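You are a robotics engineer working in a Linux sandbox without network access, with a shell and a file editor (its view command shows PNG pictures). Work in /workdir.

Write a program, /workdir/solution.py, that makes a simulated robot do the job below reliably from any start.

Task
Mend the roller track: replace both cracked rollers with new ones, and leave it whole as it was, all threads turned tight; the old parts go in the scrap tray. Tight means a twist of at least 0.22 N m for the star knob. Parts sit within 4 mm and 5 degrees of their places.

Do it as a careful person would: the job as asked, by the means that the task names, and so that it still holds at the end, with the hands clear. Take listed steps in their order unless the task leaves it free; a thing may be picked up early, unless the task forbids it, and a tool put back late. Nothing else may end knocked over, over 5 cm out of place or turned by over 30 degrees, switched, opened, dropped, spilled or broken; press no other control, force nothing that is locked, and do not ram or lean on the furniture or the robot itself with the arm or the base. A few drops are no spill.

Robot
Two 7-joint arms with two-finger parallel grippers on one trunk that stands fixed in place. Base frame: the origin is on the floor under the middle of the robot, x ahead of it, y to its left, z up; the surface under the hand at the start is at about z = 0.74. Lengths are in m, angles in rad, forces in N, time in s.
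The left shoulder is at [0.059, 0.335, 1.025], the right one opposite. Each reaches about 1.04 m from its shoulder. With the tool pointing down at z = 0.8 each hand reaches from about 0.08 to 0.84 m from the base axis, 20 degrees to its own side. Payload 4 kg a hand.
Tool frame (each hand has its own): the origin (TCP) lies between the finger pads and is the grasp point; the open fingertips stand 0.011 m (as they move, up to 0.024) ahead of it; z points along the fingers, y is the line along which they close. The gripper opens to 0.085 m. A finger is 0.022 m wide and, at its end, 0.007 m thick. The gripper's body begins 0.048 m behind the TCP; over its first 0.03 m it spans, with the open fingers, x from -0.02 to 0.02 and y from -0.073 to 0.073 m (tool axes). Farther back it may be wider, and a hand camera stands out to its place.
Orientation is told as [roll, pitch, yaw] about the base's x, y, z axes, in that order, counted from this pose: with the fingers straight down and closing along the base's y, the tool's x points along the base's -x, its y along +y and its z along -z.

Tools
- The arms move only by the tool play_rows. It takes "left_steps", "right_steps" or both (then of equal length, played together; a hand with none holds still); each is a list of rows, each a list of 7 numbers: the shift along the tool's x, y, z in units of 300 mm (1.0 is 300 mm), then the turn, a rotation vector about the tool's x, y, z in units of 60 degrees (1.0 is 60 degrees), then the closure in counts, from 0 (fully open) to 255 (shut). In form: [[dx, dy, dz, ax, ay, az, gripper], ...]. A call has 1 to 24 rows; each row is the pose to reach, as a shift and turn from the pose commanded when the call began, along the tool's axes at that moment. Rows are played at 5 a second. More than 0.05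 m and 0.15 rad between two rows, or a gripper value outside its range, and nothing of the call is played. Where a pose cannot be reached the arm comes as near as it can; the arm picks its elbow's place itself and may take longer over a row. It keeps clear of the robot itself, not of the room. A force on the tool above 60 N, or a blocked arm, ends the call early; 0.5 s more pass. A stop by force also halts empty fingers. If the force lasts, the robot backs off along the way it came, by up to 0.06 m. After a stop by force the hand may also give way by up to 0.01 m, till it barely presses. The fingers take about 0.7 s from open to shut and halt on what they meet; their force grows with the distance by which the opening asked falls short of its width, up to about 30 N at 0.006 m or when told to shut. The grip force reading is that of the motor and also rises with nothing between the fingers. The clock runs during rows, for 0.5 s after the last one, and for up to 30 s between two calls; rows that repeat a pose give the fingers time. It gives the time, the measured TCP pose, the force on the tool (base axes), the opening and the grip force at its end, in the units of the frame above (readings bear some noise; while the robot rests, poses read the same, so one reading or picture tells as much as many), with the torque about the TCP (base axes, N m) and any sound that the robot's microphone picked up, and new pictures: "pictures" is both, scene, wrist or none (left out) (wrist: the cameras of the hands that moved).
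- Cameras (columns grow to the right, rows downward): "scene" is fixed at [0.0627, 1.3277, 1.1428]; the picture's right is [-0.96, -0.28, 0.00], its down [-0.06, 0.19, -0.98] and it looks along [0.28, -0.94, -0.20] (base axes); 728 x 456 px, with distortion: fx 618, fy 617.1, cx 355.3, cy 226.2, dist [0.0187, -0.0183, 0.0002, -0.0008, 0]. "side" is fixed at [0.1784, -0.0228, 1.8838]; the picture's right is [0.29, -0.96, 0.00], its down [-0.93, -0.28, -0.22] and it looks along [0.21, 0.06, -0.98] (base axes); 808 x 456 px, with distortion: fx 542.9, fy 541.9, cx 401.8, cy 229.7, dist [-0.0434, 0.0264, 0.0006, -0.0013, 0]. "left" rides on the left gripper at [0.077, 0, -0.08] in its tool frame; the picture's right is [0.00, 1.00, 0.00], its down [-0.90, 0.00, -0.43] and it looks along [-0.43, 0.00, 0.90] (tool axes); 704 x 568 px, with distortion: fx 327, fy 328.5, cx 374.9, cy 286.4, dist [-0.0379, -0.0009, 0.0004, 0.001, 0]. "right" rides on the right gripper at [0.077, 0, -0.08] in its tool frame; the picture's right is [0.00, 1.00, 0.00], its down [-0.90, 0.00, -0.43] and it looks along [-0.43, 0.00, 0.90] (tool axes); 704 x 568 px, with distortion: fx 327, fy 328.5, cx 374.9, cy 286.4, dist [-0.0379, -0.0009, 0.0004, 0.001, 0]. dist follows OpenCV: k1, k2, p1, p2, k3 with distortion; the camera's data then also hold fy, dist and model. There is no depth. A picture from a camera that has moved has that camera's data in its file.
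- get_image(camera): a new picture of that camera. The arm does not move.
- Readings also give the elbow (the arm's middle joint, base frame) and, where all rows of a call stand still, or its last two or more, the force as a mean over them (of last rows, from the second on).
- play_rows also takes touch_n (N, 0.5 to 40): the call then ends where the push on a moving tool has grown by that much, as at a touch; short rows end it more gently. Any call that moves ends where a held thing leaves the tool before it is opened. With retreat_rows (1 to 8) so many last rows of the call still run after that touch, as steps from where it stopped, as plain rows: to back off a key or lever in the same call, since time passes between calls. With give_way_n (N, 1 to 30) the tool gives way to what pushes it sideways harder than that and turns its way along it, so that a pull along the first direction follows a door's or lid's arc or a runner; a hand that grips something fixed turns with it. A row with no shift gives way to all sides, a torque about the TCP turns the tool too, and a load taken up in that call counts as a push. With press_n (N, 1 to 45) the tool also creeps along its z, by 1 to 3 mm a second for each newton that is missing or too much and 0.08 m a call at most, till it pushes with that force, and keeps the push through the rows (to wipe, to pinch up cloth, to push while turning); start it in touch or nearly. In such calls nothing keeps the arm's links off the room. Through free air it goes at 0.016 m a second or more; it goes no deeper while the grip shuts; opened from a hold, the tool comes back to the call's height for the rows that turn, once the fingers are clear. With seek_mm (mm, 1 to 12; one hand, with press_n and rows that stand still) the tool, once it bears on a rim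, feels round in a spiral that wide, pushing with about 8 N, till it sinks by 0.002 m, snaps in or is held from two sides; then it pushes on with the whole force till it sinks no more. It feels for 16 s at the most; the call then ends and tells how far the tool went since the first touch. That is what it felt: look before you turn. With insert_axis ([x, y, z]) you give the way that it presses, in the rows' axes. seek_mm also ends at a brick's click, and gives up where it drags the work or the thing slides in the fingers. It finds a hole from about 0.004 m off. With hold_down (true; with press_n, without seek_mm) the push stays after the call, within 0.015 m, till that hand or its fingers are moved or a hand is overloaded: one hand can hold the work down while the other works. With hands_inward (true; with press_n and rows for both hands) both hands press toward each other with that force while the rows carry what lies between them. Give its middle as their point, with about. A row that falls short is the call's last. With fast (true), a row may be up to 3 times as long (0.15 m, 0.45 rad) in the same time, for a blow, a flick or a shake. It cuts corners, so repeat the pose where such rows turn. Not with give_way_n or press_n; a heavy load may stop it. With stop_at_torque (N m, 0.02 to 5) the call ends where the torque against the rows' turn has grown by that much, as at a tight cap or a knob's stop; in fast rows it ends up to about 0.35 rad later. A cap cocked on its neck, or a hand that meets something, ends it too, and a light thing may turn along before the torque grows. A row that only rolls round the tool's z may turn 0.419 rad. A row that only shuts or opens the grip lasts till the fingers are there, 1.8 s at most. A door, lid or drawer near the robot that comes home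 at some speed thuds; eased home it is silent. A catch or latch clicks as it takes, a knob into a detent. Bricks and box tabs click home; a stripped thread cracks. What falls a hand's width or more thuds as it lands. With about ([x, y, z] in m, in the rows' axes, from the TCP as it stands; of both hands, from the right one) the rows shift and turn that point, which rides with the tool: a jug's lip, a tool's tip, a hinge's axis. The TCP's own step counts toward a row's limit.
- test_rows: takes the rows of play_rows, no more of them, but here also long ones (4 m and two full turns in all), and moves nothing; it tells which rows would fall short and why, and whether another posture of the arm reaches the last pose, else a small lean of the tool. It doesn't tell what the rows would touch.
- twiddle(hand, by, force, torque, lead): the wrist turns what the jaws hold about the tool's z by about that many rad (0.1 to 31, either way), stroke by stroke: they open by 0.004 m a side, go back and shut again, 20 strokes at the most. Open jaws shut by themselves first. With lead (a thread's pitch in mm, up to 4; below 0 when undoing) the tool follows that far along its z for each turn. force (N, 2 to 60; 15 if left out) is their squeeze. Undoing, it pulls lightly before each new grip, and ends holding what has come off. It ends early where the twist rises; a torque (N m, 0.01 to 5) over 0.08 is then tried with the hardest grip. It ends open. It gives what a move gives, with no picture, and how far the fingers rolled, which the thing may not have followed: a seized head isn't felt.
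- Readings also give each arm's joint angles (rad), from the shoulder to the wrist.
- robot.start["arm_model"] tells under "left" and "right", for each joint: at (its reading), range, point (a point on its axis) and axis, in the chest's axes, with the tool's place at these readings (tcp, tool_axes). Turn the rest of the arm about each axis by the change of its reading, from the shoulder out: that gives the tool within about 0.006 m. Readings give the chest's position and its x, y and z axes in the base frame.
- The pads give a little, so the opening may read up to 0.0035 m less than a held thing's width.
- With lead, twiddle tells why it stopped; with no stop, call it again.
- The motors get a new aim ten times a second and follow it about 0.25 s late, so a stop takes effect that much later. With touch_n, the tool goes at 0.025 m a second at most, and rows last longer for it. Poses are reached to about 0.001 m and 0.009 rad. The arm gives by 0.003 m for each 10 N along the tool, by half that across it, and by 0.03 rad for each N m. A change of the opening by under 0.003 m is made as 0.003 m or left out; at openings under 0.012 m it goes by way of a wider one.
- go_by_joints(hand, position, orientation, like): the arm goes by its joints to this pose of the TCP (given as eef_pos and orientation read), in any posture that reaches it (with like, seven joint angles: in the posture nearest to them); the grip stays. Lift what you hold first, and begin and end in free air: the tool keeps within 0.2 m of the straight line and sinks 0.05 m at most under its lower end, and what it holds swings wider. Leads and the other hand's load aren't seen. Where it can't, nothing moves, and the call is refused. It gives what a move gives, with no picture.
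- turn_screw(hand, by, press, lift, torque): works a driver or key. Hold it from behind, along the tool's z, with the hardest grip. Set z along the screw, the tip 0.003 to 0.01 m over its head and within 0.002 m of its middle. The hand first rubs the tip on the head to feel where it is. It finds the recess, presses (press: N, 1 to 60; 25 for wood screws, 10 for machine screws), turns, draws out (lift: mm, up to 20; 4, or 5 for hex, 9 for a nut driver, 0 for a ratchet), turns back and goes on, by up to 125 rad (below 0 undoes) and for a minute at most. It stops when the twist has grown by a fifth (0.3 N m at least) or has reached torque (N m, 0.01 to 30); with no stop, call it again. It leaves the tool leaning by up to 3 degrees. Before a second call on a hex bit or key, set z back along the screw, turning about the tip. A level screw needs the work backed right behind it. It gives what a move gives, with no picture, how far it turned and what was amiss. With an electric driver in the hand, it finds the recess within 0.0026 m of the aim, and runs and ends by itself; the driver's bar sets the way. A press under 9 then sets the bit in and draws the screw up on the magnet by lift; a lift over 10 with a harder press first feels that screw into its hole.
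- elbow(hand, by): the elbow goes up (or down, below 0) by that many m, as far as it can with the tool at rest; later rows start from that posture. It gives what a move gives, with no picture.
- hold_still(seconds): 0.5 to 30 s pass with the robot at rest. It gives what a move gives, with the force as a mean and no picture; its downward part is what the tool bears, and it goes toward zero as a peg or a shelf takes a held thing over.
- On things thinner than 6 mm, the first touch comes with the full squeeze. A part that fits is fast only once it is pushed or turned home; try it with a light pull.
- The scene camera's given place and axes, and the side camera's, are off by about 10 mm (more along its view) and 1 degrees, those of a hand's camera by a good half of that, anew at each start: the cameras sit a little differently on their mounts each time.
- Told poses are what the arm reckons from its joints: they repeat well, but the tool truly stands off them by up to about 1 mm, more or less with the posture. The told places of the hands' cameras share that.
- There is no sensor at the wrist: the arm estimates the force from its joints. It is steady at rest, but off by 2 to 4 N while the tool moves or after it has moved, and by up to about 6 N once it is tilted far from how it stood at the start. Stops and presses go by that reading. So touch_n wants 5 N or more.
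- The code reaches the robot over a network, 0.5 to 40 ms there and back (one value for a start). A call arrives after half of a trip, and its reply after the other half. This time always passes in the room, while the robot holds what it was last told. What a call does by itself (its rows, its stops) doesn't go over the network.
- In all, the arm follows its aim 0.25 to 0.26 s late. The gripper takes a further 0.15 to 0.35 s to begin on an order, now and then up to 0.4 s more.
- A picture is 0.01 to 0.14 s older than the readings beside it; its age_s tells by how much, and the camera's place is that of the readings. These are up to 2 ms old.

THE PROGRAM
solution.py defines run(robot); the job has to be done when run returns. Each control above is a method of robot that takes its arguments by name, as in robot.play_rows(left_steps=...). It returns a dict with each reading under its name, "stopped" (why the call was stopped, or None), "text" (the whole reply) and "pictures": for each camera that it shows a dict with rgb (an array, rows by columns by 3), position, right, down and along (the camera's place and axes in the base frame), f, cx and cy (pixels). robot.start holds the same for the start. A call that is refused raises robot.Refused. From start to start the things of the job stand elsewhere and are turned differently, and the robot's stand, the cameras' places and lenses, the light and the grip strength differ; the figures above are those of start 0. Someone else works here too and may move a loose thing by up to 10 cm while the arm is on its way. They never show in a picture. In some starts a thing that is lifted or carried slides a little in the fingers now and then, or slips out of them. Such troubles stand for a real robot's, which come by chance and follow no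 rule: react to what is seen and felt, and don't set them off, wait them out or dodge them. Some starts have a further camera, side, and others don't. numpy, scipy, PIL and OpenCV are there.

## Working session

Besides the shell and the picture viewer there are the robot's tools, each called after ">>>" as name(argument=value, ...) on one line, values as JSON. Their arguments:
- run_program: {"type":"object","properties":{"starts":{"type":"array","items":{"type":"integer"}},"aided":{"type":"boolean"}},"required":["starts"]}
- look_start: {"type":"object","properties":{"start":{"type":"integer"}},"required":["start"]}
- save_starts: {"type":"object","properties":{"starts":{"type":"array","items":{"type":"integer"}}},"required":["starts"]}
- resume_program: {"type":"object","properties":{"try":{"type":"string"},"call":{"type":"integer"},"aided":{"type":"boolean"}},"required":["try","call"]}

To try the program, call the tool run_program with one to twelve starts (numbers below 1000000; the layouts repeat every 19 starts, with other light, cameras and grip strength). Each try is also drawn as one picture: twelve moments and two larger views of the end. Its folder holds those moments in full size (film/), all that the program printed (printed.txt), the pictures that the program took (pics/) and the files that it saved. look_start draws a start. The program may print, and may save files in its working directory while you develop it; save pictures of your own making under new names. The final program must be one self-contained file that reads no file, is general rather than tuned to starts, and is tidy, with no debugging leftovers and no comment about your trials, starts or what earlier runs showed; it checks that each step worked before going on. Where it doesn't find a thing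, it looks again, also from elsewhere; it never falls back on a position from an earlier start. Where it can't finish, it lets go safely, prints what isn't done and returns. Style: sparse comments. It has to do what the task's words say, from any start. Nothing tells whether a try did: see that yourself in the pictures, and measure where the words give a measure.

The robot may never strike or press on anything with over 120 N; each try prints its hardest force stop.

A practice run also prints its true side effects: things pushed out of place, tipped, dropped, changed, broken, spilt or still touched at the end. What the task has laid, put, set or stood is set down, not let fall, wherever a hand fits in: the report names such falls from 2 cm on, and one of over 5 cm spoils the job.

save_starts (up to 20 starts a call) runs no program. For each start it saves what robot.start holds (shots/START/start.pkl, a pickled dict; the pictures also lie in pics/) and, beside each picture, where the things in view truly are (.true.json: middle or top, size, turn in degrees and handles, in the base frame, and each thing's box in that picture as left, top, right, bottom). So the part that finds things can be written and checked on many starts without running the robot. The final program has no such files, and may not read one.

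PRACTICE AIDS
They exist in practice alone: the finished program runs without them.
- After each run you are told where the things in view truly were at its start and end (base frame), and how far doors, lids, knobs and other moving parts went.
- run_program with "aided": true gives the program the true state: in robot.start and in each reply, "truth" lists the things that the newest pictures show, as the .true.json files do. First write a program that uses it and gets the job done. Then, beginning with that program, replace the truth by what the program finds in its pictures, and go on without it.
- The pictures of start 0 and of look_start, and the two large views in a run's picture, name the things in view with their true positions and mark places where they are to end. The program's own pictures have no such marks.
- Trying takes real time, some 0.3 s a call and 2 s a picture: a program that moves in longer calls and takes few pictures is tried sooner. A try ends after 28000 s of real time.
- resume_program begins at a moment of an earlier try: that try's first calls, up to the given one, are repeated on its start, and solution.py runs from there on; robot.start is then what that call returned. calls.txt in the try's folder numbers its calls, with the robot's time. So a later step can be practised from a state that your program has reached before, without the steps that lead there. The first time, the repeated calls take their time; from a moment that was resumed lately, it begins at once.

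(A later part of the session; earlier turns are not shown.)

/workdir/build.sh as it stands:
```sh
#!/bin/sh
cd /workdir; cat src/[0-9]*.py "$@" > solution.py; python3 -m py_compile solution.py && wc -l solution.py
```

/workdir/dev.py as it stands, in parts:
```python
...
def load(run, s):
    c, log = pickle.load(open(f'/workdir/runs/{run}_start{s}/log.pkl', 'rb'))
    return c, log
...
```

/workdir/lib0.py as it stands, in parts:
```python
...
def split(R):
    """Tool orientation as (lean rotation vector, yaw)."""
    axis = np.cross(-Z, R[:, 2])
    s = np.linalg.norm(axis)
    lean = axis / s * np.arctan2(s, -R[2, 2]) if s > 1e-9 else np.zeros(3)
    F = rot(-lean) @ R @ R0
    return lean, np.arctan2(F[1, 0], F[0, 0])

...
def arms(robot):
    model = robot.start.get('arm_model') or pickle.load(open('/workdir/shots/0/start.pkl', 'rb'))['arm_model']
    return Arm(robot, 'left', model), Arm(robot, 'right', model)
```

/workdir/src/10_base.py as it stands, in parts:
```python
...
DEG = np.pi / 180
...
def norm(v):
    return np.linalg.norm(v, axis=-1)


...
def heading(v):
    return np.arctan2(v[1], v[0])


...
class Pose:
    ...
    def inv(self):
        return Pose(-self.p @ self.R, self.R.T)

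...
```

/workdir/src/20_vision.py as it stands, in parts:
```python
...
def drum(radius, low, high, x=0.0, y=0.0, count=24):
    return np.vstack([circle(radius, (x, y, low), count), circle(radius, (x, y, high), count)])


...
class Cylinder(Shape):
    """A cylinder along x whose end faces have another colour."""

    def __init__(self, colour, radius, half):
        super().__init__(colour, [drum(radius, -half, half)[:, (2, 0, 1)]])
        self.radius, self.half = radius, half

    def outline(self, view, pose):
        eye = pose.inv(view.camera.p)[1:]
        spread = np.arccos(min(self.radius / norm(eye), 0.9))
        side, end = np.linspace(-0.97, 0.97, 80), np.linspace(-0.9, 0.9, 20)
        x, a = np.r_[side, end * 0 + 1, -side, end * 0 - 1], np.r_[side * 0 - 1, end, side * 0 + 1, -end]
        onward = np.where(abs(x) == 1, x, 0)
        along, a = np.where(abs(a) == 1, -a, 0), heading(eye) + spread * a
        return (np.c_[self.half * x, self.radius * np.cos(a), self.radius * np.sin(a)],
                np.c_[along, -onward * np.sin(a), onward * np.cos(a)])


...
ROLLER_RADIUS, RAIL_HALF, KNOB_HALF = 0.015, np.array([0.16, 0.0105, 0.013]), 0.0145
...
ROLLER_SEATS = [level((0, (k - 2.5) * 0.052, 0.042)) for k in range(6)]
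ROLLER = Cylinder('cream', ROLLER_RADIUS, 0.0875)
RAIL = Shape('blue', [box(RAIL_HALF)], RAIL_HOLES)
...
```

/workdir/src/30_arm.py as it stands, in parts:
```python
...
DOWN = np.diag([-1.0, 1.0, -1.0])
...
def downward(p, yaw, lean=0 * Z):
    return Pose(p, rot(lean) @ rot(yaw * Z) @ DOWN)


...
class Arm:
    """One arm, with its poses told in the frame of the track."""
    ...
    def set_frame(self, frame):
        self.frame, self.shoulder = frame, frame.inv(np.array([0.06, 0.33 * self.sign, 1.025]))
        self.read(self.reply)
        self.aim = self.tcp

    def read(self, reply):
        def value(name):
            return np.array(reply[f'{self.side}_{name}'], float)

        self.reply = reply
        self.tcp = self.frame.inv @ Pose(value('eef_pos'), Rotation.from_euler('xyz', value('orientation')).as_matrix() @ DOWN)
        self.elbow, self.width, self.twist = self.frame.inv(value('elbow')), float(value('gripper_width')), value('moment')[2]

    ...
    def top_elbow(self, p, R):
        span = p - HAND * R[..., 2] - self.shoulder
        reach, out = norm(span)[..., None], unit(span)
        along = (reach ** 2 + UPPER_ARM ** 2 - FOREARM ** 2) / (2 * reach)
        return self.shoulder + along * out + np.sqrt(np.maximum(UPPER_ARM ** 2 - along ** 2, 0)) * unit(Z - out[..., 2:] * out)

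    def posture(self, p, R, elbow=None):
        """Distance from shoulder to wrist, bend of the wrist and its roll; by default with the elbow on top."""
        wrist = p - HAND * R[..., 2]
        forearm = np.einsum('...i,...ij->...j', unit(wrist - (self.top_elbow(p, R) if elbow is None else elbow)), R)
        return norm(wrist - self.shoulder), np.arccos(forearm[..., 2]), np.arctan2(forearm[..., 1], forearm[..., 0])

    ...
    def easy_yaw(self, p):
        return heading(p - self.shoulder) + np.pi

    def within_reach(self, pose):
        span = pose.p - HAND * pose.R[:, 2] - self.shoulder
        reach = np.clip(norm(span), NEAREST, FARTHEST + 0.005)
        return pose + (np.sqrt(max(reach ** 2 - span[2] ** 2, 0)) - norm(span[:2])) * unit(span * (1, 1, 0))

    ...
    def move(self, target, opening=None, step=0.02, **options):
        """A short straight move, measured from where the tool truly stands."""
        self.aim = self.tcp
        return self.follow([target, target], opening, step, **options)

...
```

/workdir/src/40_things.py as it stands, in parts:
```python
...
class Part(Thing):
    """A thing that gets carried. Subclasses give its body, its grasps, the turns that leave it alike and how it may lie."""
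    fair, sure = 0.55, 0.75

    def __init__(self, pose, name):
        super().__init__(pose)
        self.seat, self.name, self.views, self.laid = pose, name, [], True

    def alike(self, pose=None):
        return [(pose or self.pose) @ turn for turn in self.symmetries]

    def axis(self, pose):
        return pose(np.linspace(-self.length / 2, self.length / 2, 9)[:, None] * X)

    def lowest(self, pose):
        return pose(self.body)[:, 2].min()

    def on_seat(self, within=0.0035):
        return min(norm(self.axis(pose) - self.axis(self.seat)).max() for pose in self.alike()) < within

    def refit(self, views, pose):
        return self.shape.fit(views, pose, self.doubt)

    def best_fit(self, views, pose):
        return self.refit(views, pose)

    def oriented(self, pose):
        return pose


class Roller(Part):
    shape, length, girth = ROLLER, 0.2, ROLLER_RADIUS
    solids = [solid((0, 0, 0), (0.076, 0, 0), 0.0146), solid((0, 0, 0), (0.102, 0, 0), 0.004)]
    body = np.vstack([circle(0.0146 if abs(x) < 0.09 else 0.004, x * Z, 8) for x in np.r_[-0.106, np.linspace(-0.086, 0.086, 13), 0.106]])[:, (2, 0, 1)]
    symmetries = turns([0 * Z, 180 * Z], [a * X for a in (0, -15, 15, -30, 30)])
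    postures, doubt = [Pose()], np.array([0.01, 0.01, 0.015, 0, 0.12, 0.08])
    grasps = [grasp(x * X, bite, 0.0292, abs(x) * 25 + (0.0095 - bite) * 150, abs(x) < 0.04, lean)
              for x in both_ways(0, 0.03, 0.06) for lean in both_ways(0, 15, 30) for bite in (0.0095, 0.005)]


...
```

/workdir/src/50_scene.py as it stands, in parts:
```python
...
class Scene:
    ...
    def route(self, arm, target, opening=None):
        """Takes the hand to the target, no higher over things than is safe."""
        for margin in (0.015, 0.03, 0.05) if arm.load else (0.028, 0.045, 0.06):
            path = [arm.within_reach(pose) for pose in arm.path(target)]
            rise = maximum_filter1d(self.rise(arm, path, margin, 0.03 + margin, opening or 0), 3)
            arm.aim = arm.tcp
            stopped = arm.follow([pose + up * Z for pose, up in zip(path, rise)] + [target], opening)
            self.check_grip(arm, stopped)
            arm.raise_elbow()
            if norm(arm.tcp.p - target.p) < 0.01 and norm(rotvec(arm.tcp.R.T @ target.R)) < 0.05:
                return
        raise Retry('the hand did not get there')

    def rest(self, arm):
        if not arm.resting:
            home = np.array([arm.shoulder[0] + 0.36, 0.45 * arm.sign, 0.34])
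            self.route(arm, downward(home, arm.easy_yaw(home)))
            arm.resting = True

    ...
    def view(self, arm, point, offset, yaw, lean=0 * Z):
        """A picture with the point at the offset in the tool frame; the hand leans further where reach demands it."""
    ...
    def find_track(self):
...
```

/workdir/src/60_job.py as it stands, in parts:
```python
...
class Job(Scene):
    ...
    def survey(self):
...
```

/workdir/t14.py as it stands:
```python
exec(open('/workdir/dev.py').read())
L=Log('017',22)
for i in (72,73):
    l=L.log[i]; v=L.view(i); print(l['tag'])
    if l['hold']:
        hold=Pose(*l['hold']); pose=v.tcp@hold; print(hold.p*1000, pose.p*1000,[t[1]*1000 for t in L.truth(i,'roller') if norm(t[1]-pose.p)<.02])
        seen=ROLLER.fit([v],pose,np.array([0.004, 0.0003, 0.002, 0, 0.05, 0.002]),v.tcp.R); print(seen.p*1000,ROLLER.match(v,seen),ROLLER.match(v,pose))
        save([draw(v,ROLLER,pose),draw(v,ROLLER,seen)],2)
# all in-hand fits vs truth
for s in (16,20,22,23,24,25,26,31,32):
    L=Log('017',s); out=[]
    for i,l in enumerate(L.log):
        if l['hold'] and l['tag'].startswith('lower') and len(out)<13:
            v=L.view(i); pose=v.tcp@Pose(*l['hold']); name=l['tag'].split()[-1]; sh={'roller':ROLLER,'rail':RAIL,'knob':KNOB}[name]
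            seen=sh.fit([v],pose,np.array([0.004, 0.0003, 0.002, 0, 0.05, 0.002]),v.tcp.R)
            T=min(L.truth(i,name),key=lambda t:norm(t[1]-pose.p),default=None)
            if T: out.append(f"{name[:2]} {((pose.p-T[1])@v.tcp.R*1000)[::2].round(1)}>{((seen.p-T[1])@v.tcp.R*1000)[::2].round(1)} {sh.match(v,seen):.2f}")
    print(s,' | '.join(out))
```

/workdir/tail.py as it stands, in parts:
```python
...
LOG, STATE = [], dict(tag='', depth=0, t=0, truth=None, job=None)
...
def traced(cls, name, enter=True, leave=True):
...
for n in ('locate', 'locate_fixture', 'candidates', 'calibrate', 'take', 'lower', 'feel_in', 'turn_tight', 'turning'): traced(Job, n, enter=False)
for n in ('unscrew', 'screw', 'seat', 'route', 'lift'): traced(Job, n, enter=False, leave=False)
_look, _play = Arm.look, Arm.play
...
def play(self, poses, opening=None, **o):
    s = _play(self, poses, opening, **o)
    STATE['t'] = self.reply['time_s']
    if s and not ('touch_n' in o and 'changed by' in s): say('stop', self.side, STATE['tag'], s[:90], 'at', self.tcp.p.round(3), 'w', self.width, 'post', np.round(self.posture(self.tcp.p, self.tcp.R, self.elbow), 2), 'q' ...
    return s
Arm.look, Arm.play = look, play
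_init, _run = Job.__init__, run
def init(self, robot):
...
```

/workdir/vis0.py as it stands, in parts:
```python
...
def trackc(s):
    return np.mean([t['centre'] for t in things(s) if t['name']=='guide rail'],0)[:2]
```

View /workdir/pics/t.png

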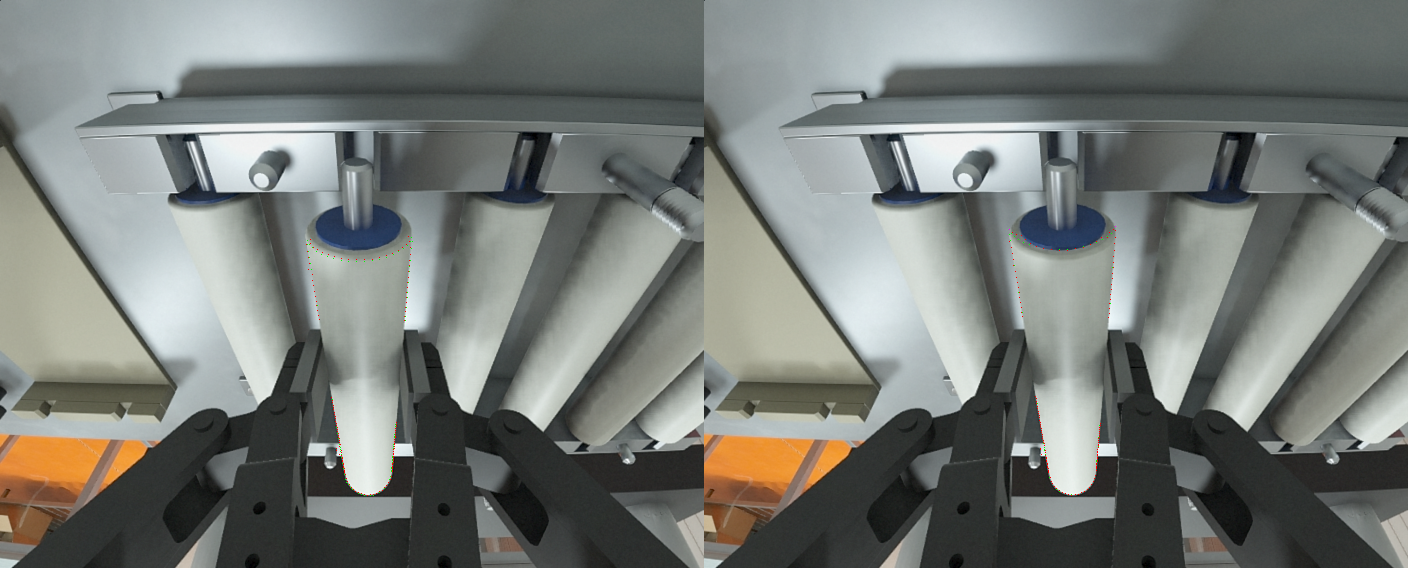

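```bash
cd /workdir && cat > ed.py <<'EOF'
def sub(p, a, b):
    import glob
    p=glob.glob(f'/workdir/src/{p}*.py')[0] if p[0].isdigit() else p
    s=open(p).read(); assert s.count(a)==1, (p, a, s.count(a)); open(p,'w').write(s.replace(a,b))
EOF
python3 - <<'EOF'
from ed import sub
sub('20','''    """A cylinder along x whose end faces have another colour."""

    def __init__(self, colour, radius, half):
        super().__init__(colour, [drum(radius, -half, half)[:, (2, 0, 1)]])
        self.radius, self.half = radius, half

    def outline(self, view, pose):
        eye = pose.inv(view.camera.p)[1:]
        spread = np.arccos(min(self.radius / norm(eye), 0.9))
''','''    """A cylinder along x whose end faces have caps of another colour."""

    def __init__(self, colour, radius, half, cap):
        super().__init__(colour, [drum(radius, -half, half)[:, (2, 0, 1)]])
        self.radius, self.half, self.cap = radius, half, cap

    def outline(self, view, pose):
        eye = pose.inv(view.camera.p)
        spread = np.arccos(min(self.radius / norm(eye[1:]), 0.9))
''')
sub('20','''heading(eye) + spread * a
        return (np.c_[self.half * x, self.radius * np.cos(a), self.radius * np.sin(a)],
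                np.c_[along, -onward * np.sin(a), onward * np.cos(a)])''','''heading(eye[1:]) + spread * a
        radius = np.where(onward * eye[0] > self.half, self.cap, self.radius)
        return np.c_[self.half * x, radius * np.cos(a), radius * np.sin(a)], np.c_[along, -onward * np.sin(a), onward * np.cos(a)]''')
sub('20',"Cylinder('cream', ROLLER_RADIUS, 0.0875)","Cylinder('cream', ROLLER_RADIUS, 0.0875, 0.0122)")
sub('40','''    def on_seat(self, within=0.0035):
        return min(norm(self.axis(pose) - self.axis(self.seat)).max() for pose in self.alike()) < within
''','''    def on_seat(self):
        return any((abs(self.axis(pose) - self.axis(self.seat)) < self.leeway).all() for pose in self.alike())
''')
sub('40',"    fair, sure = 0.55, 0.75\n","    fair, sure, leeway = 0.55, 0.72, (0.003, 0.003, 0.0025)\n")
sub('40',"shape, length, girth = ROLLER, 0.2, ROLLER_RADIUS\n","shape, length, girth, leeway = ROLLER, 0.2, ROLLER_RADIUS, (0.0016, 0.003, 0.0025)\n")
sub('60',"np.array([0.004, 0.0003, 0.002, 0, 0.05, 0.002])","np.array([0.002, 0.0003, 0.003, 0, 0.05, 0.002])")
sub('tail.py',"    STATE['t'] = self.reply['time_s']\n","    STATE['t'] = self.reply['time_s']; qlog(self, 'play')\n")
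sub('tail.py',"Arm.look, Arm.play = look, play\n","""QF = open('q.txt', 'w', buffering=1)
def qlog(a, what): print(round(a.reply['time_s']), a.side, what, STATE['tag'], a.tcp.p.round(2), 'q', np.round(a.reply[a.side + '_joint angles'], 2), 'elbow', (a.elbow - a.shoulder).round(2), 'top', (a.top_elbow(a.tcp.p, a.tcp.R) - a.shoulder).round(2), file=QF)
_raise = Arm.raise_elbow
def raise_elbow(self):
    t = self.reply['time_s']; _raise(self)
    if self.reply['time_s'] > t: qlog(self, 'ELBOW')
Arm.look, Arm.play, Arm.raise_elbow = look, play, raise_elbow
""")
EOF
cat > x1.py <<'EOF'
def experiment(robot):
    job = Job(robot); job.survey()
EOF
./build.sh tail.py x1.py; sed -i 's/^# all in-hand.*/sys.exit()/' t14.py; python3 t14.py
```

```text
1374 solution.py
take new roller
lower new roller
[-28.98   0.    25.6 ] [-0.01 77.59 69.78] [array([ 1., 78., 69.])]
[ 1.22 77.57 69.55] 0.945080515748282 0.820303331972109
```

>>> run_program(starts=[21], aided=true)

```text
start 21: the program ran to its end; ended at 33 s after 24 calls; force stops 0; side effects: none; picture: runs/018_start21/film.png
truly, at the start (base frame, m): roller middle [0.395, 0.16, 0.782], turned -90.0 degrees; roller middle [0.438, 0.429, 0.758], turned -40.0 degrees; roller middle [0.395, 0.056, 0.782], turned -90.0 degrees; roller middle [0.395, 0.004, 0.782], turned -90.0 degrees; roller middle [0.436, 0.237, 0.755], turned 83.0 degrees; roller middle [0.395, -0.1, 0.782], turned -90.0 degrees; guide rail middle [0.295, 0.03, 0.805], turned -90.0 degrees; guide rail middle [0.495, 0.03, 0.805], turned -90.0 degrees; star knob middle [0.295, 0.03, 0.832], turned -90.0 degrees; star knob middle [0.495, 0.03, 0.832], turned -90.0 degrees; cracked roller middle [0.395, 0.108, 0.782], turned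 -90.0 degrees; cracked roller middle [0.395, -0.048, 0.782], turned -90.0 degrees; track scrap top [0.395, -0.28, 0.744], turned -90.0 degrees; roller cradle middle [0.456, 0.318, 0.756], turned -93.0 degrees; leaflet middle [0.679, -0.032, 0.873], turned -99.0 degrees; scrap tray middle [0.395, -0.28, 0.757], turned -90.0 degrees
truly, at the end (base frame, m): roller middle [0.395, 0.16, 0.782], turned -90.0 degrees; roller middle [0.438, 0.429, 0.758], turned -40.0 degrees; roller middle [0.395, 0.056, 0.782], turned -90.0 degrees; roller middle [0.395, 0.004, 0.782], turned -90.0 degrees; roller middle [0.436, 0.237, 0.755], turned 83.0 degrees; roller middle [0.395, -0.1, 0.782], turned -90.0 degrees; guide rail middle [0.295, 0.03, 0.805], turned -90.0 degrees; guide rail middle [0.495, 0.03, 0.805], turned -90.0 degrees; star knob middle [0.295, 0.03, 0.832], turned -90.0 degrees; star knob middle [0.495, 0.03, 0.832], turned -90.0 degrees; cracked roller middle [0.395, 0.108, 0.782], turned -90.0 degrees; cracked roller middle [0.395, -0.048, 0.782], turned -90.0 degrees; track scrap top [0.395, -0.28, 0.744], turned -90.0 degrees; leaflet middle [0.679, -0.032, 0.873], turned -99.0 degrees; roller cradle middle [0.456, 0.318, 0.756], turned -93.0 degrees; scrap tray middle [0.395, -0.28, 0.757], turned -90.0 degrees
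CRASH Retry('the hand did not get there')
```

```bash
cd /workdir && cat runs/018_start21/q.txt | head -30
```

```text
7 right play route  [ 0.02 -0.45  0.34] q [-0.21  0.14  0.03  1.6  -0.    1.4   0.01] elbow [ 0.06 -0.02  0.42] top [ 0.06 -0.01  0.42]
10 left play route  [ 0.02 -0.    0.25] q [ 3.06 -0.77  1.76  1.53  0.75  1.47  1.82] elbow [0.29 0.01 0.31] top [ 0.13 -0.11  0.39]
11 left ELBOW route  [ 0.02 -0.    0.25] q [ 3.06 -0.77  1.76  1.53  0.75  1.47  1.82] elbow [0.29 0.01 0.31] top [ 0.13 -0.11  0.39]
12 left play calibrate  [ 0.02 -0.    0.25] q [ 3.06 -0.77  1.76  1.53  0.75  1.47  1.82] elbow [0.29 0.01 0.31] top [ 0.13 -0.11  0.39]
15 left play route  [-0.1   0.07  0.18] q [ 2.97 -0.4   2.    2.1   0.47  0.92  0.34] elbow [0.16 0.01 0.39] top [ 0.07 -0.07  0.41]
16 left ELBOW route  [-0.1   0.07  0.18] q [ 3.03 -0.36  2.11  2.1   0.41  0.9   0.42] elbow [0.14 0.   0.4 ] top [ 0.07 -0.07  0.41]
17 left play calibrate  [-0.1   0.07  0.18] q [ 3.02 -0.36  2.11  2.1   0.41  0.9   0.42] elbow [0.14 0.   0.4 ] top [ 0.07 -0.07  0.41]
19 left play route  [-0.03 -0.    0.2 ] q [ 3.01 -0.41  2.02  2.07  0.68  0.69  0.18] elbow [0.16 0.01 0.39] top [ 0.07 -0.07  0.41]
20 left ELBOW route  [-0.03 -0.    0.2 ] q [ 3.05 -0.37  2.1   2.06  0.61  0.66  0.24] elbow [ 0.15 -0.    0.39] top [ 0.07 -0.07  0.41]
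21 left play calibrate  [-0.03 -0.    0.2 ] q [ 3.05 -0.37  2.1   2.06  0.61  0.66  0.24] elbow [ 0.15 -0.    0.39] top [ 0.07 -0.07  0.41]
25 left play route  [-0.02 -0.    0.25] q [ 3.06 -0.65  1.83  1.64  0.64  1.36 -1.33] elbow [0.25 0.01 0.34] top [ 0.1 -0.1  0.4]
26 left ELBOW route  [-0.02 -0.    0.26] q [ 3.06 -0.65  1.83  1.64  0.64  1.37 -1.32] elbow [0.25 0.01 0.34] top [ 0.1 -0.1  0.4]
26 left play calibrate  [-0.02 -0.    0.26] q [ 3.06 -0.65  1.83  1.64  0.64  1.37 -1.32] elbow [0.25 0.01 0.34] top [ 0.1 -0.1  0.4]
28 left play route  [ 0.02 -0.01  0.23] q [ 3.06 -0.86  1.69  1.58  0.86  1.47 -1.91] elbow [0.31 0.01 0.28] top [ 0.14 -0.11  0.38]
29 left ELBOW route  [ 0.02 -0.01  0.23] q [ 3.06 -0.86  1.69  1.58  0.86  1.47 -1.91] elbow [0.31 0.01 0.28] top [ 0.14 -0.11  0.38]
30 left play route  [ 0.03 -0.01  0.22] q [ 3.06 -0.89  1.68  1.56  0.9   1.48 -2.04] elbow [0.32 0.01 0.27] top [ 0.14 -0.12  0.38]
31 left ELBOW route  [ 0.03 -0.01  0.22] q [ 3.06 -0.89  1.68  1.57  0.9   1.48 -2.04] elbow [0.32 0.01 0.27] top [ 0.14 -0.12  0.38]
32 left play route  [ 0.04 -0.01  0.22] q [ 3.06 -1.    1.57  1.55  1.    1.57 -2.22] elbow [0.35 0.02 0.23] top [ 0.15 -0.12  0.37]
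33 left ELBOW route  [ 0.04 -0.01  0.22] q [ 3.06 -0.94  1.65  1.55  0.94  1.5  -2.18] elbow [0.34 0.01 0.25] top [ 0.15 -0.12  0.37]
```

```bash
cd /workdir && python3 -c "
import pickle,glob
for s in sorted(int(d.split('/')[1]) for d in glob.glob('shots/*')):
    d=pickle.load(open(f'shots/{s}/start.pkl','rb')); print(s,[round(x,2) for x in d['left_eef_pos']],[round(x,1) for x in d['left_joint angles']],[round(x,2) for x in d['right_eef_pos']],[round(x,1) for x in d['right_joint angles']])
"; ls runs/018_start21; cat runs/018_start21/calls.txt | head -3
```

```text
0 [0.44, 0.15, 1.08] [-0.1, 0.4, -0.9, 1.4, 0.3, 1.5, 2.4] [0.42, -0.18, 1.08] [-0.3, 0.3, -1.0, 1.5, 0.3, 1.5, 2.5]
1 [0.49, 0.24, 1.05] [-0.1, 0.3, -0.5, 1.5, 0.2, 1.4, 2.8] [0.43, -0.16, 1.09] [-0.1, 0.3, -0.7, 1.5, 0.2, 1.5, 2.5]
2 [0.48, 0.26, 1.09] [-0.5, 0.5, -1.1, 1.4, 0.4, 1.6, 2.6] [0.43, -0.17, 1.08] [-0.2, 0.3, -0.8, 1.5, 0.2, 1.4, 2.5]
3 [0.5, 0.21, 1.06] [-0.3, 0.5, -0.9, 1.4, 0.4, 1.5, 2.5] [0.52, -0.17, 1.03] [-0.1, 0.6, -0.8, 1.3, 0.4, 1.4, 2.5]
4 [0.49, 0.24, 1.06] [-0.3, 0.4, -0.8, 1.4, 0.3, 1.4, 2.6] [0.51, -0.19, 1.04] [-0.2, 0.5, -0.8, 1.4, 0.4, 1.4, 2.5]
5 [0.43, 0.15, 1.06] [-0.2, 0.4, -0.9, 1.5, 0.3, 1.4, 2.4] [0.39, -0.25, 1.12] [-0.9, 0.4, -1.5, 1.5, 0.4, 1.6, 2.5]
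6 [0.42, 0.19, 1.1] [-0.0, 0.2, -0.5, 1.5, 0.1, 1.5, 2.7] [0.41, -0.21, 1.12] [-0.6, 0.4, -1.3, 1.4, 0.4, 1.6, 2.4]
7 [0.44, 0.13, 1.11] [0.1, 0.3, -0.6, 1.3, 0.2, 1.6, 2.5] [0.43, -0.15, 1.07] [-0.1, 0.3, -0.7, 1.5, 0.2, 1.4, 2.5]
8 [0.48, 0.38, 1.06] [0.6, 0.4, 1.1, 1.5, -0.4, 1.5, -2.6] [0.37, -0.06, 1.13] [0.7, 0.2, -0.1, 1.3, 0.0, 1.6, 2.4]
9 [0.46, 0.29, 1.1] [-0.1, 0.2, -0.3, 1.4, 0.1, 1.5, 3.0] [0.45, -0.11, 1.11] [0.3, 0.3, -0.4, 1.2, 0.1, 1.6, 2.5]
10 [0.45, 0.31, 1.07] [-0.8, 0.7, -1.7, 1.5, 0.7, 1.7, 2.4] [0.44, -0.13, 1.1] [0.1, 0.3, -0.6, 1.3, 0.2, 1.5, 2.5]
11 [0.49, 0.39, 1.11] [0.5, 0.4, 1.0, 1.3, -0.3, 1.6, -2.7] [0.45, -0.1, 1.07] [0.2, 0.4, -0.4, 1.4, 0.2, 1.4, 2.5]
12 [0.42, 0.34, 1.11] [-1.0, 0.6, -1.7, 1.5, 0.6, 1.7, 2.5] [0.45, -0.11, 1.11] [0.2, 0.4, -0.5, 1.3, 0.2, 1.6, 2.5]
13 [0.47, 0.27, 1.03] [-0.4, 0.4, -0.8, 1.6, 0.3, 1.3, 2.7] [0.51, -0.2, 1.04] [-0.2, 0.5, -0.8, 1.4, 0.4, 1.4, 2.6]
14 [0.51, 0.45, 1.03] [0.4, 0.5, 1.1, 1.4, -0.5, 1.4, -2.4] [0.45, -0.1, 1.05] [0.2, 0.4, -0.5, 1.4, 0.2, 1.4, 2.4]
15 [0.44, 0.14, 1.11] [0.0, 0.3, -0.6, 1.3, 0.2, 1.6, 2.5] [0.46, -0.3, 1.02] [-0.8, 0.6, -1.4, 1.6, 0.6, 1.4, 2.5]
16 [0.5, 0.2, 1.03] [-0.2, 0.5, -0.9, 1.4, 0.4, 1.4, 2.5] [0.44, -0.14, 1.05] [0.0, 0.3, -0.6, 1.5, 0.2, 1.4, 2.5]
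17 [0.42, 0.19, 1.08] [-0.1, 0.2, -0.6, 1.5, 0.1, 1.4, 2.6] [0.41, -0.2, 1.12] [-0.4, 0.2, -0.9, 1.4, 0.2, 1.6, 2.6]
18 [0.4, 0.22, 1.11] [-0.2, 0.2, -0.6, 1.5, 0.1, 1.5, 2.7] [0.45, -0.07, 1.09] [0.4, 0.4, -0.3, 1.2, 0.1, 1.5, 2.5]
calls.txt
film
film.png
log.pkl
log.txt
pics
printed.txt
q.txt
solution.py
1 5.6 s play_rows
2 7.0 s play_rows
3 10.3 s play_rows
```

>>> save_starts(starts=[21])

```text
shots/21: start.pkl, pics/000_scene.true.json, pics/000_right.true.json, pics/000_left.true.json, pics/000_side.true.json
```

```bash
cd /workdir && python3 -c "
import pickle,glob
for s in [21]:
    d=pickle.load(open(f'shots/{s}/start.pkl','rb')); print(s,[round(x,2) for x in d['left_eef_pos']],[round(x,2) for x in d['left_joint angles']],[round(x,2) for x in d['right_eef_pos']],[round(x,1) for x in d['right_joint angles']],d['left_elbow'])
"
```

```text
21 [0.52, 0.35, 1.06] [2.34, -0.79, 1.59, 1.39, 0.8, 1.68, 2.51] [0.44, -0.12, 1.06] [0.1, 0.4, -0.6, 1.4, 0.2, 1.4, 2.4] [0.273, 0.5341, 1.326]
```

>>> save_starts(starts=[100,101,102,103,104,105,106,107,108,109,110,111,112,113,114,115,116,117,118,119])

```text
shots/100: start.pkl, pics/000_scene.true.json, pics/000_right.true.json, pics/000_left.true.json, pics/000_side.true.json
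shots/101: start.pkl, pics/000_scene.true.json, pics/000_right.true.json, pics/000_left.true.json, pics/000_side.true.json
shots/102: start.pkl, pics/000_scene.true.json, pics/000_right.true.json, pics/000_left.true.json, pics/000_side.true.json
shots/103: start.pkl, pics/000_scene.true.json, pics/000_right.true.json, pics/000_left.true.json, pics/000_side.true.json
shots/104: start.pkl, pics/000_scene.true.json, pics/000_right.true.json, pics/000_left.true.json, pics/000_side.true.json
shots/105: start.pkl, pics/000_scene.true.json, pics/000_right.true.json, pics/000_left.true.json, pics/000_side.true.json
shots/106: start.pkl, pics/000_scene.true.json, pics/000_right.true.json, pics/000_left.true.json, pics/000_side.true.json
shots/107: start.pkl, pics/000_scene.true.json, pics/000_right.true.json, pics/000_left.true.json, pics/000_side.true.json
shots/108: start.pkl, pics/000_scene.true.json, pics/000_right.true.json, pics/000_left.true.json, pics/000_side.true.json
shots/109: start.pkl, pics/000_scene.true.json, pics/000_right.true.json, pics/000_left.true.json, pics/000_side.true.json
shots/110: start.pkl, pics/000_scene.true.json, pics/000_right.true.json, pics/000_left.true.json, pics/000_side.true.json
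shots/111: start.pkl, pics/000_scene.true.json, pics/000_right.true.json, pics/000_left.true.json, pics/000_side.true.json
shots/112: start.pkl, pics/000_scene.true.json, pics/000_right.true.json, pics/000_left.true.json, pics/000_side.true.json
shots/113: start.pkl, pics/000_scene.true.json, pics/000_right.true.json, pics/000_left.true.json, pics/000_side.true.json
shots/114: start.pkl, pics/000_scene.true.json, pics/000_right.true.json, pics/000_left.true.json, pics/000_side.true.json
shots/115: start.pkl, pics/000_scene.true.json, pics/000_right.true.json, pics/000_left.true.json, pics/000_side.true.json
shots/116: start.pkl, pics/000_scene.true.json, pics/000_right.true.json, pics/000_left.true.json, pics/000_side.true.json
shots/117: start.pkl, pics/000_scene.true.json, pics/000_right.true.json, pics/000_left.true.json, pics/000_side.true.json
shots/118: start.pkl, pics/000_scene.true.json, pics/000_right.true.json, pics/000_left.true.json, pics/000_side.true.json
shots/119: start.pkl, pics/000_scene.true.json, pics/000_right.true.json, pics/000_left.true.json, pics/000_side.true.json
```

>>> save_starts(starts=[120,121,122,123,124,125,126,127,128,129,130,131,132,133,134,135,136,137,138,139])

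```text
shots/120: start.pkl, pics/000_scene.true.json, pics/000_right.true.json, pics/000_left.true.json, pics/000_side.true.json
shots/121: start.pkl, pics/000_scene.true.json, pics/000_right.true.json, pics/000_left.true.json, pics/000_side.true.json
shots/122: start.pkl, pics/000_scene.true.json, pics/000_right.true.json, pics/000_left.true.json, pics/000_side.true.json
shots/123: start.pkl, pics/000_scene.true.json, pics/000_right.true.json, pics/000_left.true.json, pics/000_side.true.json
shots/124: start.pkl, pics/000_scene.true.json, pics/000_right.true.json, pics/000_left.true.json, pics/000_side.true.json
shots/125: start.pkl, pics/000_scene.true.json, pics/000_right.true.json, pics/000_left.true.json, pics/000_side.true.json
shots/126: start.pkl, pics/000_scene.true.json, pics/000_right.true.json, pics/000_left.true.json, pics/000_side.true.json
shots/127: start.pkl, pics/000_scene.true.json, pics/000_right.true.json, pics/000_left.true.json, pics/000_side.true.json
shots/128: start.pkl, pics/000_scene.true.json, pics/000_right.true.json, pics/000_left.true.json, pics/000_side.true.json
shots/129: start.pkl, pics/000_scene.true.json, pics/000_right.true.json, pics/000_left.true.json, pics/000_side.true.json
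shots/130: start.pkl, pics/000_scene.true.json, pics/000_right.true.json, pics/000_left.true.json, pics/000_side.true.json
shots/131: start.pkl, pics/000_scene.true.json, pics/000_right.true.json, pics/000_left.true.json, pics/000_side.true.json
shots/132: start.pkl, pics/000_scene.true.json, pics/000_right.true.json, pics/000_left.true.json, pics/000_side.true.json
shots/133: start.pkl, pics/000_scene.true.json, pics/000_right.true.json, pics/000_left.true.json, pics/000_side.true.json
shots/134: start.pkl, pics/000_scene.true.json, pics/000_right.true.json, pics/000_left.true.json, pics/000_side.true.json
shots/135: start.pkl, pics/000_scene.true.json, pics/000_right.true.json, pics/000_left.true.json, pics/000_side.true.json
shots/136: start.pkl, pics/000_scene.true.json, pics/000_right.true.json, pics/000_left.true.json, pics/000_side.true.json
shots/137: start.pkl, pics/000_scene.true.json, pics/000_right.true.json, pics/000_left.true.json, pics/000_side.true.json
shots/138: start.pkl, pics/000_scene.true.json, pics/000_right.true.json, pics/000_left.true.json, pics/000_side.true.json
shots/139: start.pkl, pics/000_scene.true.json, pics/000_right.true.json, pics/000_left.true.json, pics/000_side.true.json
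```

```bash
cd /workdir && python3 -c "
import pickle,glob,numpy as np
P=[]
for s in sorted(int(d.split('/')[1]) for d in glob.glob('shots/*')):
    d=pickle.load(open(f'shots/{s}/start.pkl','rb'))
    for a in ('left','right'):
        q=d[a+'_joint angles']; P.append(d[a+'_eef_pos']+d[a+'_orientation']+q)
        if q[1]<0.1 or q[5]<0.5 or abs(q[0])>1.2 or abs(q[2])>1.8 or abs(q[4])>1: print(s,a,np.round(d[a+'_eef_pos'],2),np.round(q,2))
np.set_printoptions(suppress=True,linewidth=200)
print(np.min(P,0).round(2),np.max(P,0).round(2))
"
cat > x1.py <<'EOF'
def experiment(robot):
    for pos in ([0.42, 0.45, 1.08], [0.3, 0.33, 1.4]):
        try:
            r = robot.go_by_joints(hand='left', position=pos, orientation=[0, 0, 3.1], like=[-0.2, 0.3, 0, 1.5, 0, 1.4, 0]); print(r['text'])
        except robot.Refused as e: print('refused', e)
EOF
./build.sh tail.py x1.py
```

```text
21 left [0.52 0.35 1.06] [ 2.34 -0.79  1.59  1.39  0.8   1.68  2.51]
104 left [0.43 0.33 1.1 ] [ 2.14 -0.71  1.3   1.56  0.69  1.75  2.37]
106 left [0.44 0.32 1.07] [ 2.2  -0.72  1.38  1.61  0.71  1.66  2.34]
107 left [0.4  0.23 1.12] [ 2.29 -0.54  1.35  1.55  0.53  1.7   2.24]
124 left [0.43 0.33 1.06] [ 2.12 -0.74  1.34  1.67  0.71  1.65  2.34]
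128 left [0.42 0.35 1.12] [ 2.07 -0.68  1.25  1.52  0.66  1.81  2.41]
[ 0.37 -0.3   1.02 -0.   -0.   -0.   -0.99 -0.79 -1.71  1.2  -0.47  1.32 -2.71] [0.53 0.45 1.13 0.   0.   0.   2.34 0.73 1.59 1.67 0.8  1.81 2.97]
1377 solution.py
```

>>> run_program(starts=[21])

```text
start 21: the program ran to its end; ended at 8 s after 2 calls; force stops 0; side effects: none; picture: runs/022_start21/film.png
truly, at the start (base frame, m): roller middle [0.395, 0.16, 0.782], turned -90.0 degrees; roller middle [0.438, 0.429, 0.758], turned -40.0 degrees; roller middle [0.395, 0.056, 0.782], turned -90.0 degrees; roller middle [0.395, 0.004, 0.782], turned -90.0 degrees; roller middle [0.436, 0.237, 0.755], turned 83.0 degrees; roller middle [0.395, -0.1, 0.782], turned -90.0 degrees; guide rail middle [0.295, 0.03, 0.805], turned -90.0 degrees; guide rail middle [0.495, 0.03, 0.805], turned -90.0 degrees; star knob middle [0.295, 0.03, 0.832], turned -90.0 degrees; star knob middle [0.495, 0.03, 0.832], turned -90.0 degrees; cracked roller middle [0.395, 0.108, 0.782], turned -90.0 degrees; cracked roller middle [0.395, -0.048, 0.782], turned -90.0 degrees; track scrap top [0.395, -0.28, 0.744], turned -90.0 degrees; roller cradle middle [0.456, 0.318, 0.756], turned -93.0 degrees; leaflet middle [0.679, -0.032, 0.873], turned -99.0 degrees; scrap tray middle [0.395, -0.28, 0.757], turned -90.0 degrees
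truly, at the end (base frame, m): roller middle [0.395, 0.16, 0.782], turned -90.0 degrees; roller middle [0.438, 0.429, 0.758], turned -40.0 degrees; roller middle [0.395, 0.056, 0.782], turned -90.0 degrees; roller middle [0.395, 0.004, 0.782], turned -90.0 degrees; roller middle [0.436, 0.237, 0.755], turned 83.0 degrees; roller middle [0.395, -0.1, 0.782], turned -90.0 degrees; guide rail middle [0.295, 0.03, 0.805], turned -90.0 degrees; guide rail middle [0.495, 0.03, 0.805], turned -90.0 degrees; star knob middle [0.295, 0.03, 0.832], turned -90.0 degrees; star knob middle [0.495, 0.03, 0.832], turned -90.0 degrees; cracked roller middle [0.395, 0.108, 0.782], turned -90.0 degrees; cracked roller middle [0.395, -0.048, 0.782], turned -90.0 degrees; track scrap top [0.395, -0.28, 0.744], turned -90.0 degrees; leaflet middle [0.679, -0.032, 0.873], turned -99.0 degrees; scrap tray middle [0.395, -0.28, 0.757], turned -90.0 degrees; roller cradle middle [0.456, 0.318, 0.756], turned -93.0 degrees
```

```bash
cd /workdir && cat runs/022_start21/log.txt | cut -c1-700
```

```text
time_s: 8.0
left_eef_pos: [0.4202, 0.4501, 1.0799]
left_orientation: [0.0, 0.004, 3.1]
left_force: [1.1, -0.8, 1.4]
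left_moment: [0.07, 0.18, 0.12]
left_gripper_width: 0.0853
left_grasp_force: 0.1
left_joint angles: [-0.524, 0.173, -0.239, 1.564, 0.04, 1.407, 0.323]
left_elbow: [0.1191, 0.37, 1.4391]
right_eef_pos: [0.4437, -0.1209, 1.0644]
right_orientation: [0.0, 0.0, 0.0]
right_force: [0.5, 0.5, 1.2]
right_moment: [-0.12, 0.04, 0.04]
right_gripper_width: 0.0853
right_grasp_force: 0.1
right_joint angles: [0.058, 0.375, -0.648, 1.414, 0.225, 1.426, 2.436]
right_elbow: [0.2111, -0.3281, 1.4181]
chest position: [-0.0, 0.0001, 1.0249]
chest axes: [[1.0, 0.0, 0.0], [0.0, 1.0, 0.0], [0.0, 0.0, 1.0]]
refused it found no way there; nothing moved
    0  END 5 s real
```

```bash
cd /workdir && python3 - <<'EOF'
from ed import sub
sub('30',"""        self.read(self.reply)
        self.aim = self.tcp
""","""        self.read(self.reply)
        home = np.array([self.shoulder[0] + 0.39, 0.45 * self.sign, 0.33])
        self.aim, self.home = self.tcp, downward(home, self.easy_yaw(home))
""")
sub('30',"""        self.reply = reply
""","""        self.reply, self.wound = reply, abs(value('joint angles')[0]) > 1.9
""")
open('src/30_arm.py','a').write('''
    def unwind(self):
        """Goes up and home by the joints, into the usual posture."""
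        self.move(self.within_reach(self.tcp + max(self.home.p[2] - self.tcp.p[2], 0) * Z))
        for shift in (0 * X, 0.05 * Z, -0.04 * X, 0.05 * X + 0.03 * Z, 0.06 * self.sign * Y):
            pose = self.frame @ (self.home + shift)
            with contextlib.suppress(self.robot.Refused):
                self.read(self.robot.go_by_joints(hand=self.side, position=pose.p.tolist(), like=[-0.3 * self.sign, 0.3, 0, 1.5, 0, 1.4, 0],
                                                  orientation=Rotation.from_matrix(pose.R @ DOWN).as_euler('xyz').tolist()))
                if not self.wound:
                    break
        self.aim = self.tcp
''')
sub('50',"""        for margin in (0.015, 0.03, 0.05) if arm.load else (0.028, 0.045, 0.06):
""","""        for attempt, margin in enumerate((0.015, 0.03, 0.05) if arm.load else (0.028, 0.045, 0.06)):
            if arm.wound or attempt == 2:
                arm.unwind()
""")
sub('50',"""            home = np.array([arm.shoulder[0] + 0.36, 0.45 * arm.sign, 0.34])
            self.route(arm, downward(home, arm.easy_yaw(home)))
""","""            self.route(arm, arm.home)
""")
sub('tail.py',"for n in ('unscrew',","traced(Arm, 'unwind', leave=False)\nfor n in ('unscrew',")
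EOF
cat > x1.py <<'EOF'
def experiment(robot):
    job = Job(robot); job.survey()
EOF
./build.sh tail.py x1.py
cat > t15.py <<'EOF'
exec(open('/workdir/dev.py').read())
from vis0 import trackc
class Fake: pass
for s in sorted(int(d.split('/')[-1]) for d in glob.glob('/workdir/shots/*')):
    if s<20: continue
    st=pickle.load(open(f'/workdir/shots/{s}/start.pkl','rb')); r=Fake(); r.start=st; J=Job(r)
    try: J.find_track(); print(s,((J.arms[0].frame.p[:2]-trackc(s))*1000).round(),round(heading(J.arms[0].frame.R[:,0])/DEG),end=' | ')
    except Exception as e: print(s,'needs look',end=' | ')
EOF
python3 t15.py
```

```text
1389 solution.py
21 [5. 6.] 0 | 100 [-5. -6.] 0 | 101 [-3.  0.] 0 | 102 [-11.   4.] 0 | 103 [-3.  0.] 0 | 104 [-1. -4.] 0 | 105 [-7.  0.] 0 | 106 [-5.  0.] 0 | 107 [ 1. -4.] 0 | 108 [1. 2.] 0 | 109 [ 5. -4.] 0 | 110 [1. 6.] 0 | 111 [-1.  2.] 0 | 112 [1. 0.] 0 | 113 [5. 2.] 0 | 114 [-1.  0.] 0 | 115 [-3. -4.] 0 | 116 [ 5. -2.] 0 | 117 [ 3. -6.] 0 | 118 [3. 2.] 0 | 119 [ 3. -6.] 0 | 120 [1. 0.] 0 | 121 [5. 4.] 0 | 122 [1. 4.] 0 | 123 [3. 4.] 0 | 124 [-3. -4.] 0 | 125 [7. 4.] 0 | 126 [ 1. -4.] 0 | 127 [-3.  2.] 0 | 128 [1. 4.] 0 | 129 [ 1. -6.] 0 | 130 [-1. -2.] 0 | 131 [1. 0.] 0 | 132 [-3.  2.] 0 | 133 [3. 8.] 0 | 134 [-7. -4.] 0 | 135 [-3. -6.] 0 | 136 [-1.  2.] 0 | 137 [-1.  2.] 0 | 138 [ 7. -6.] 3 | 139 [-3.  0.] 0 | 
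```

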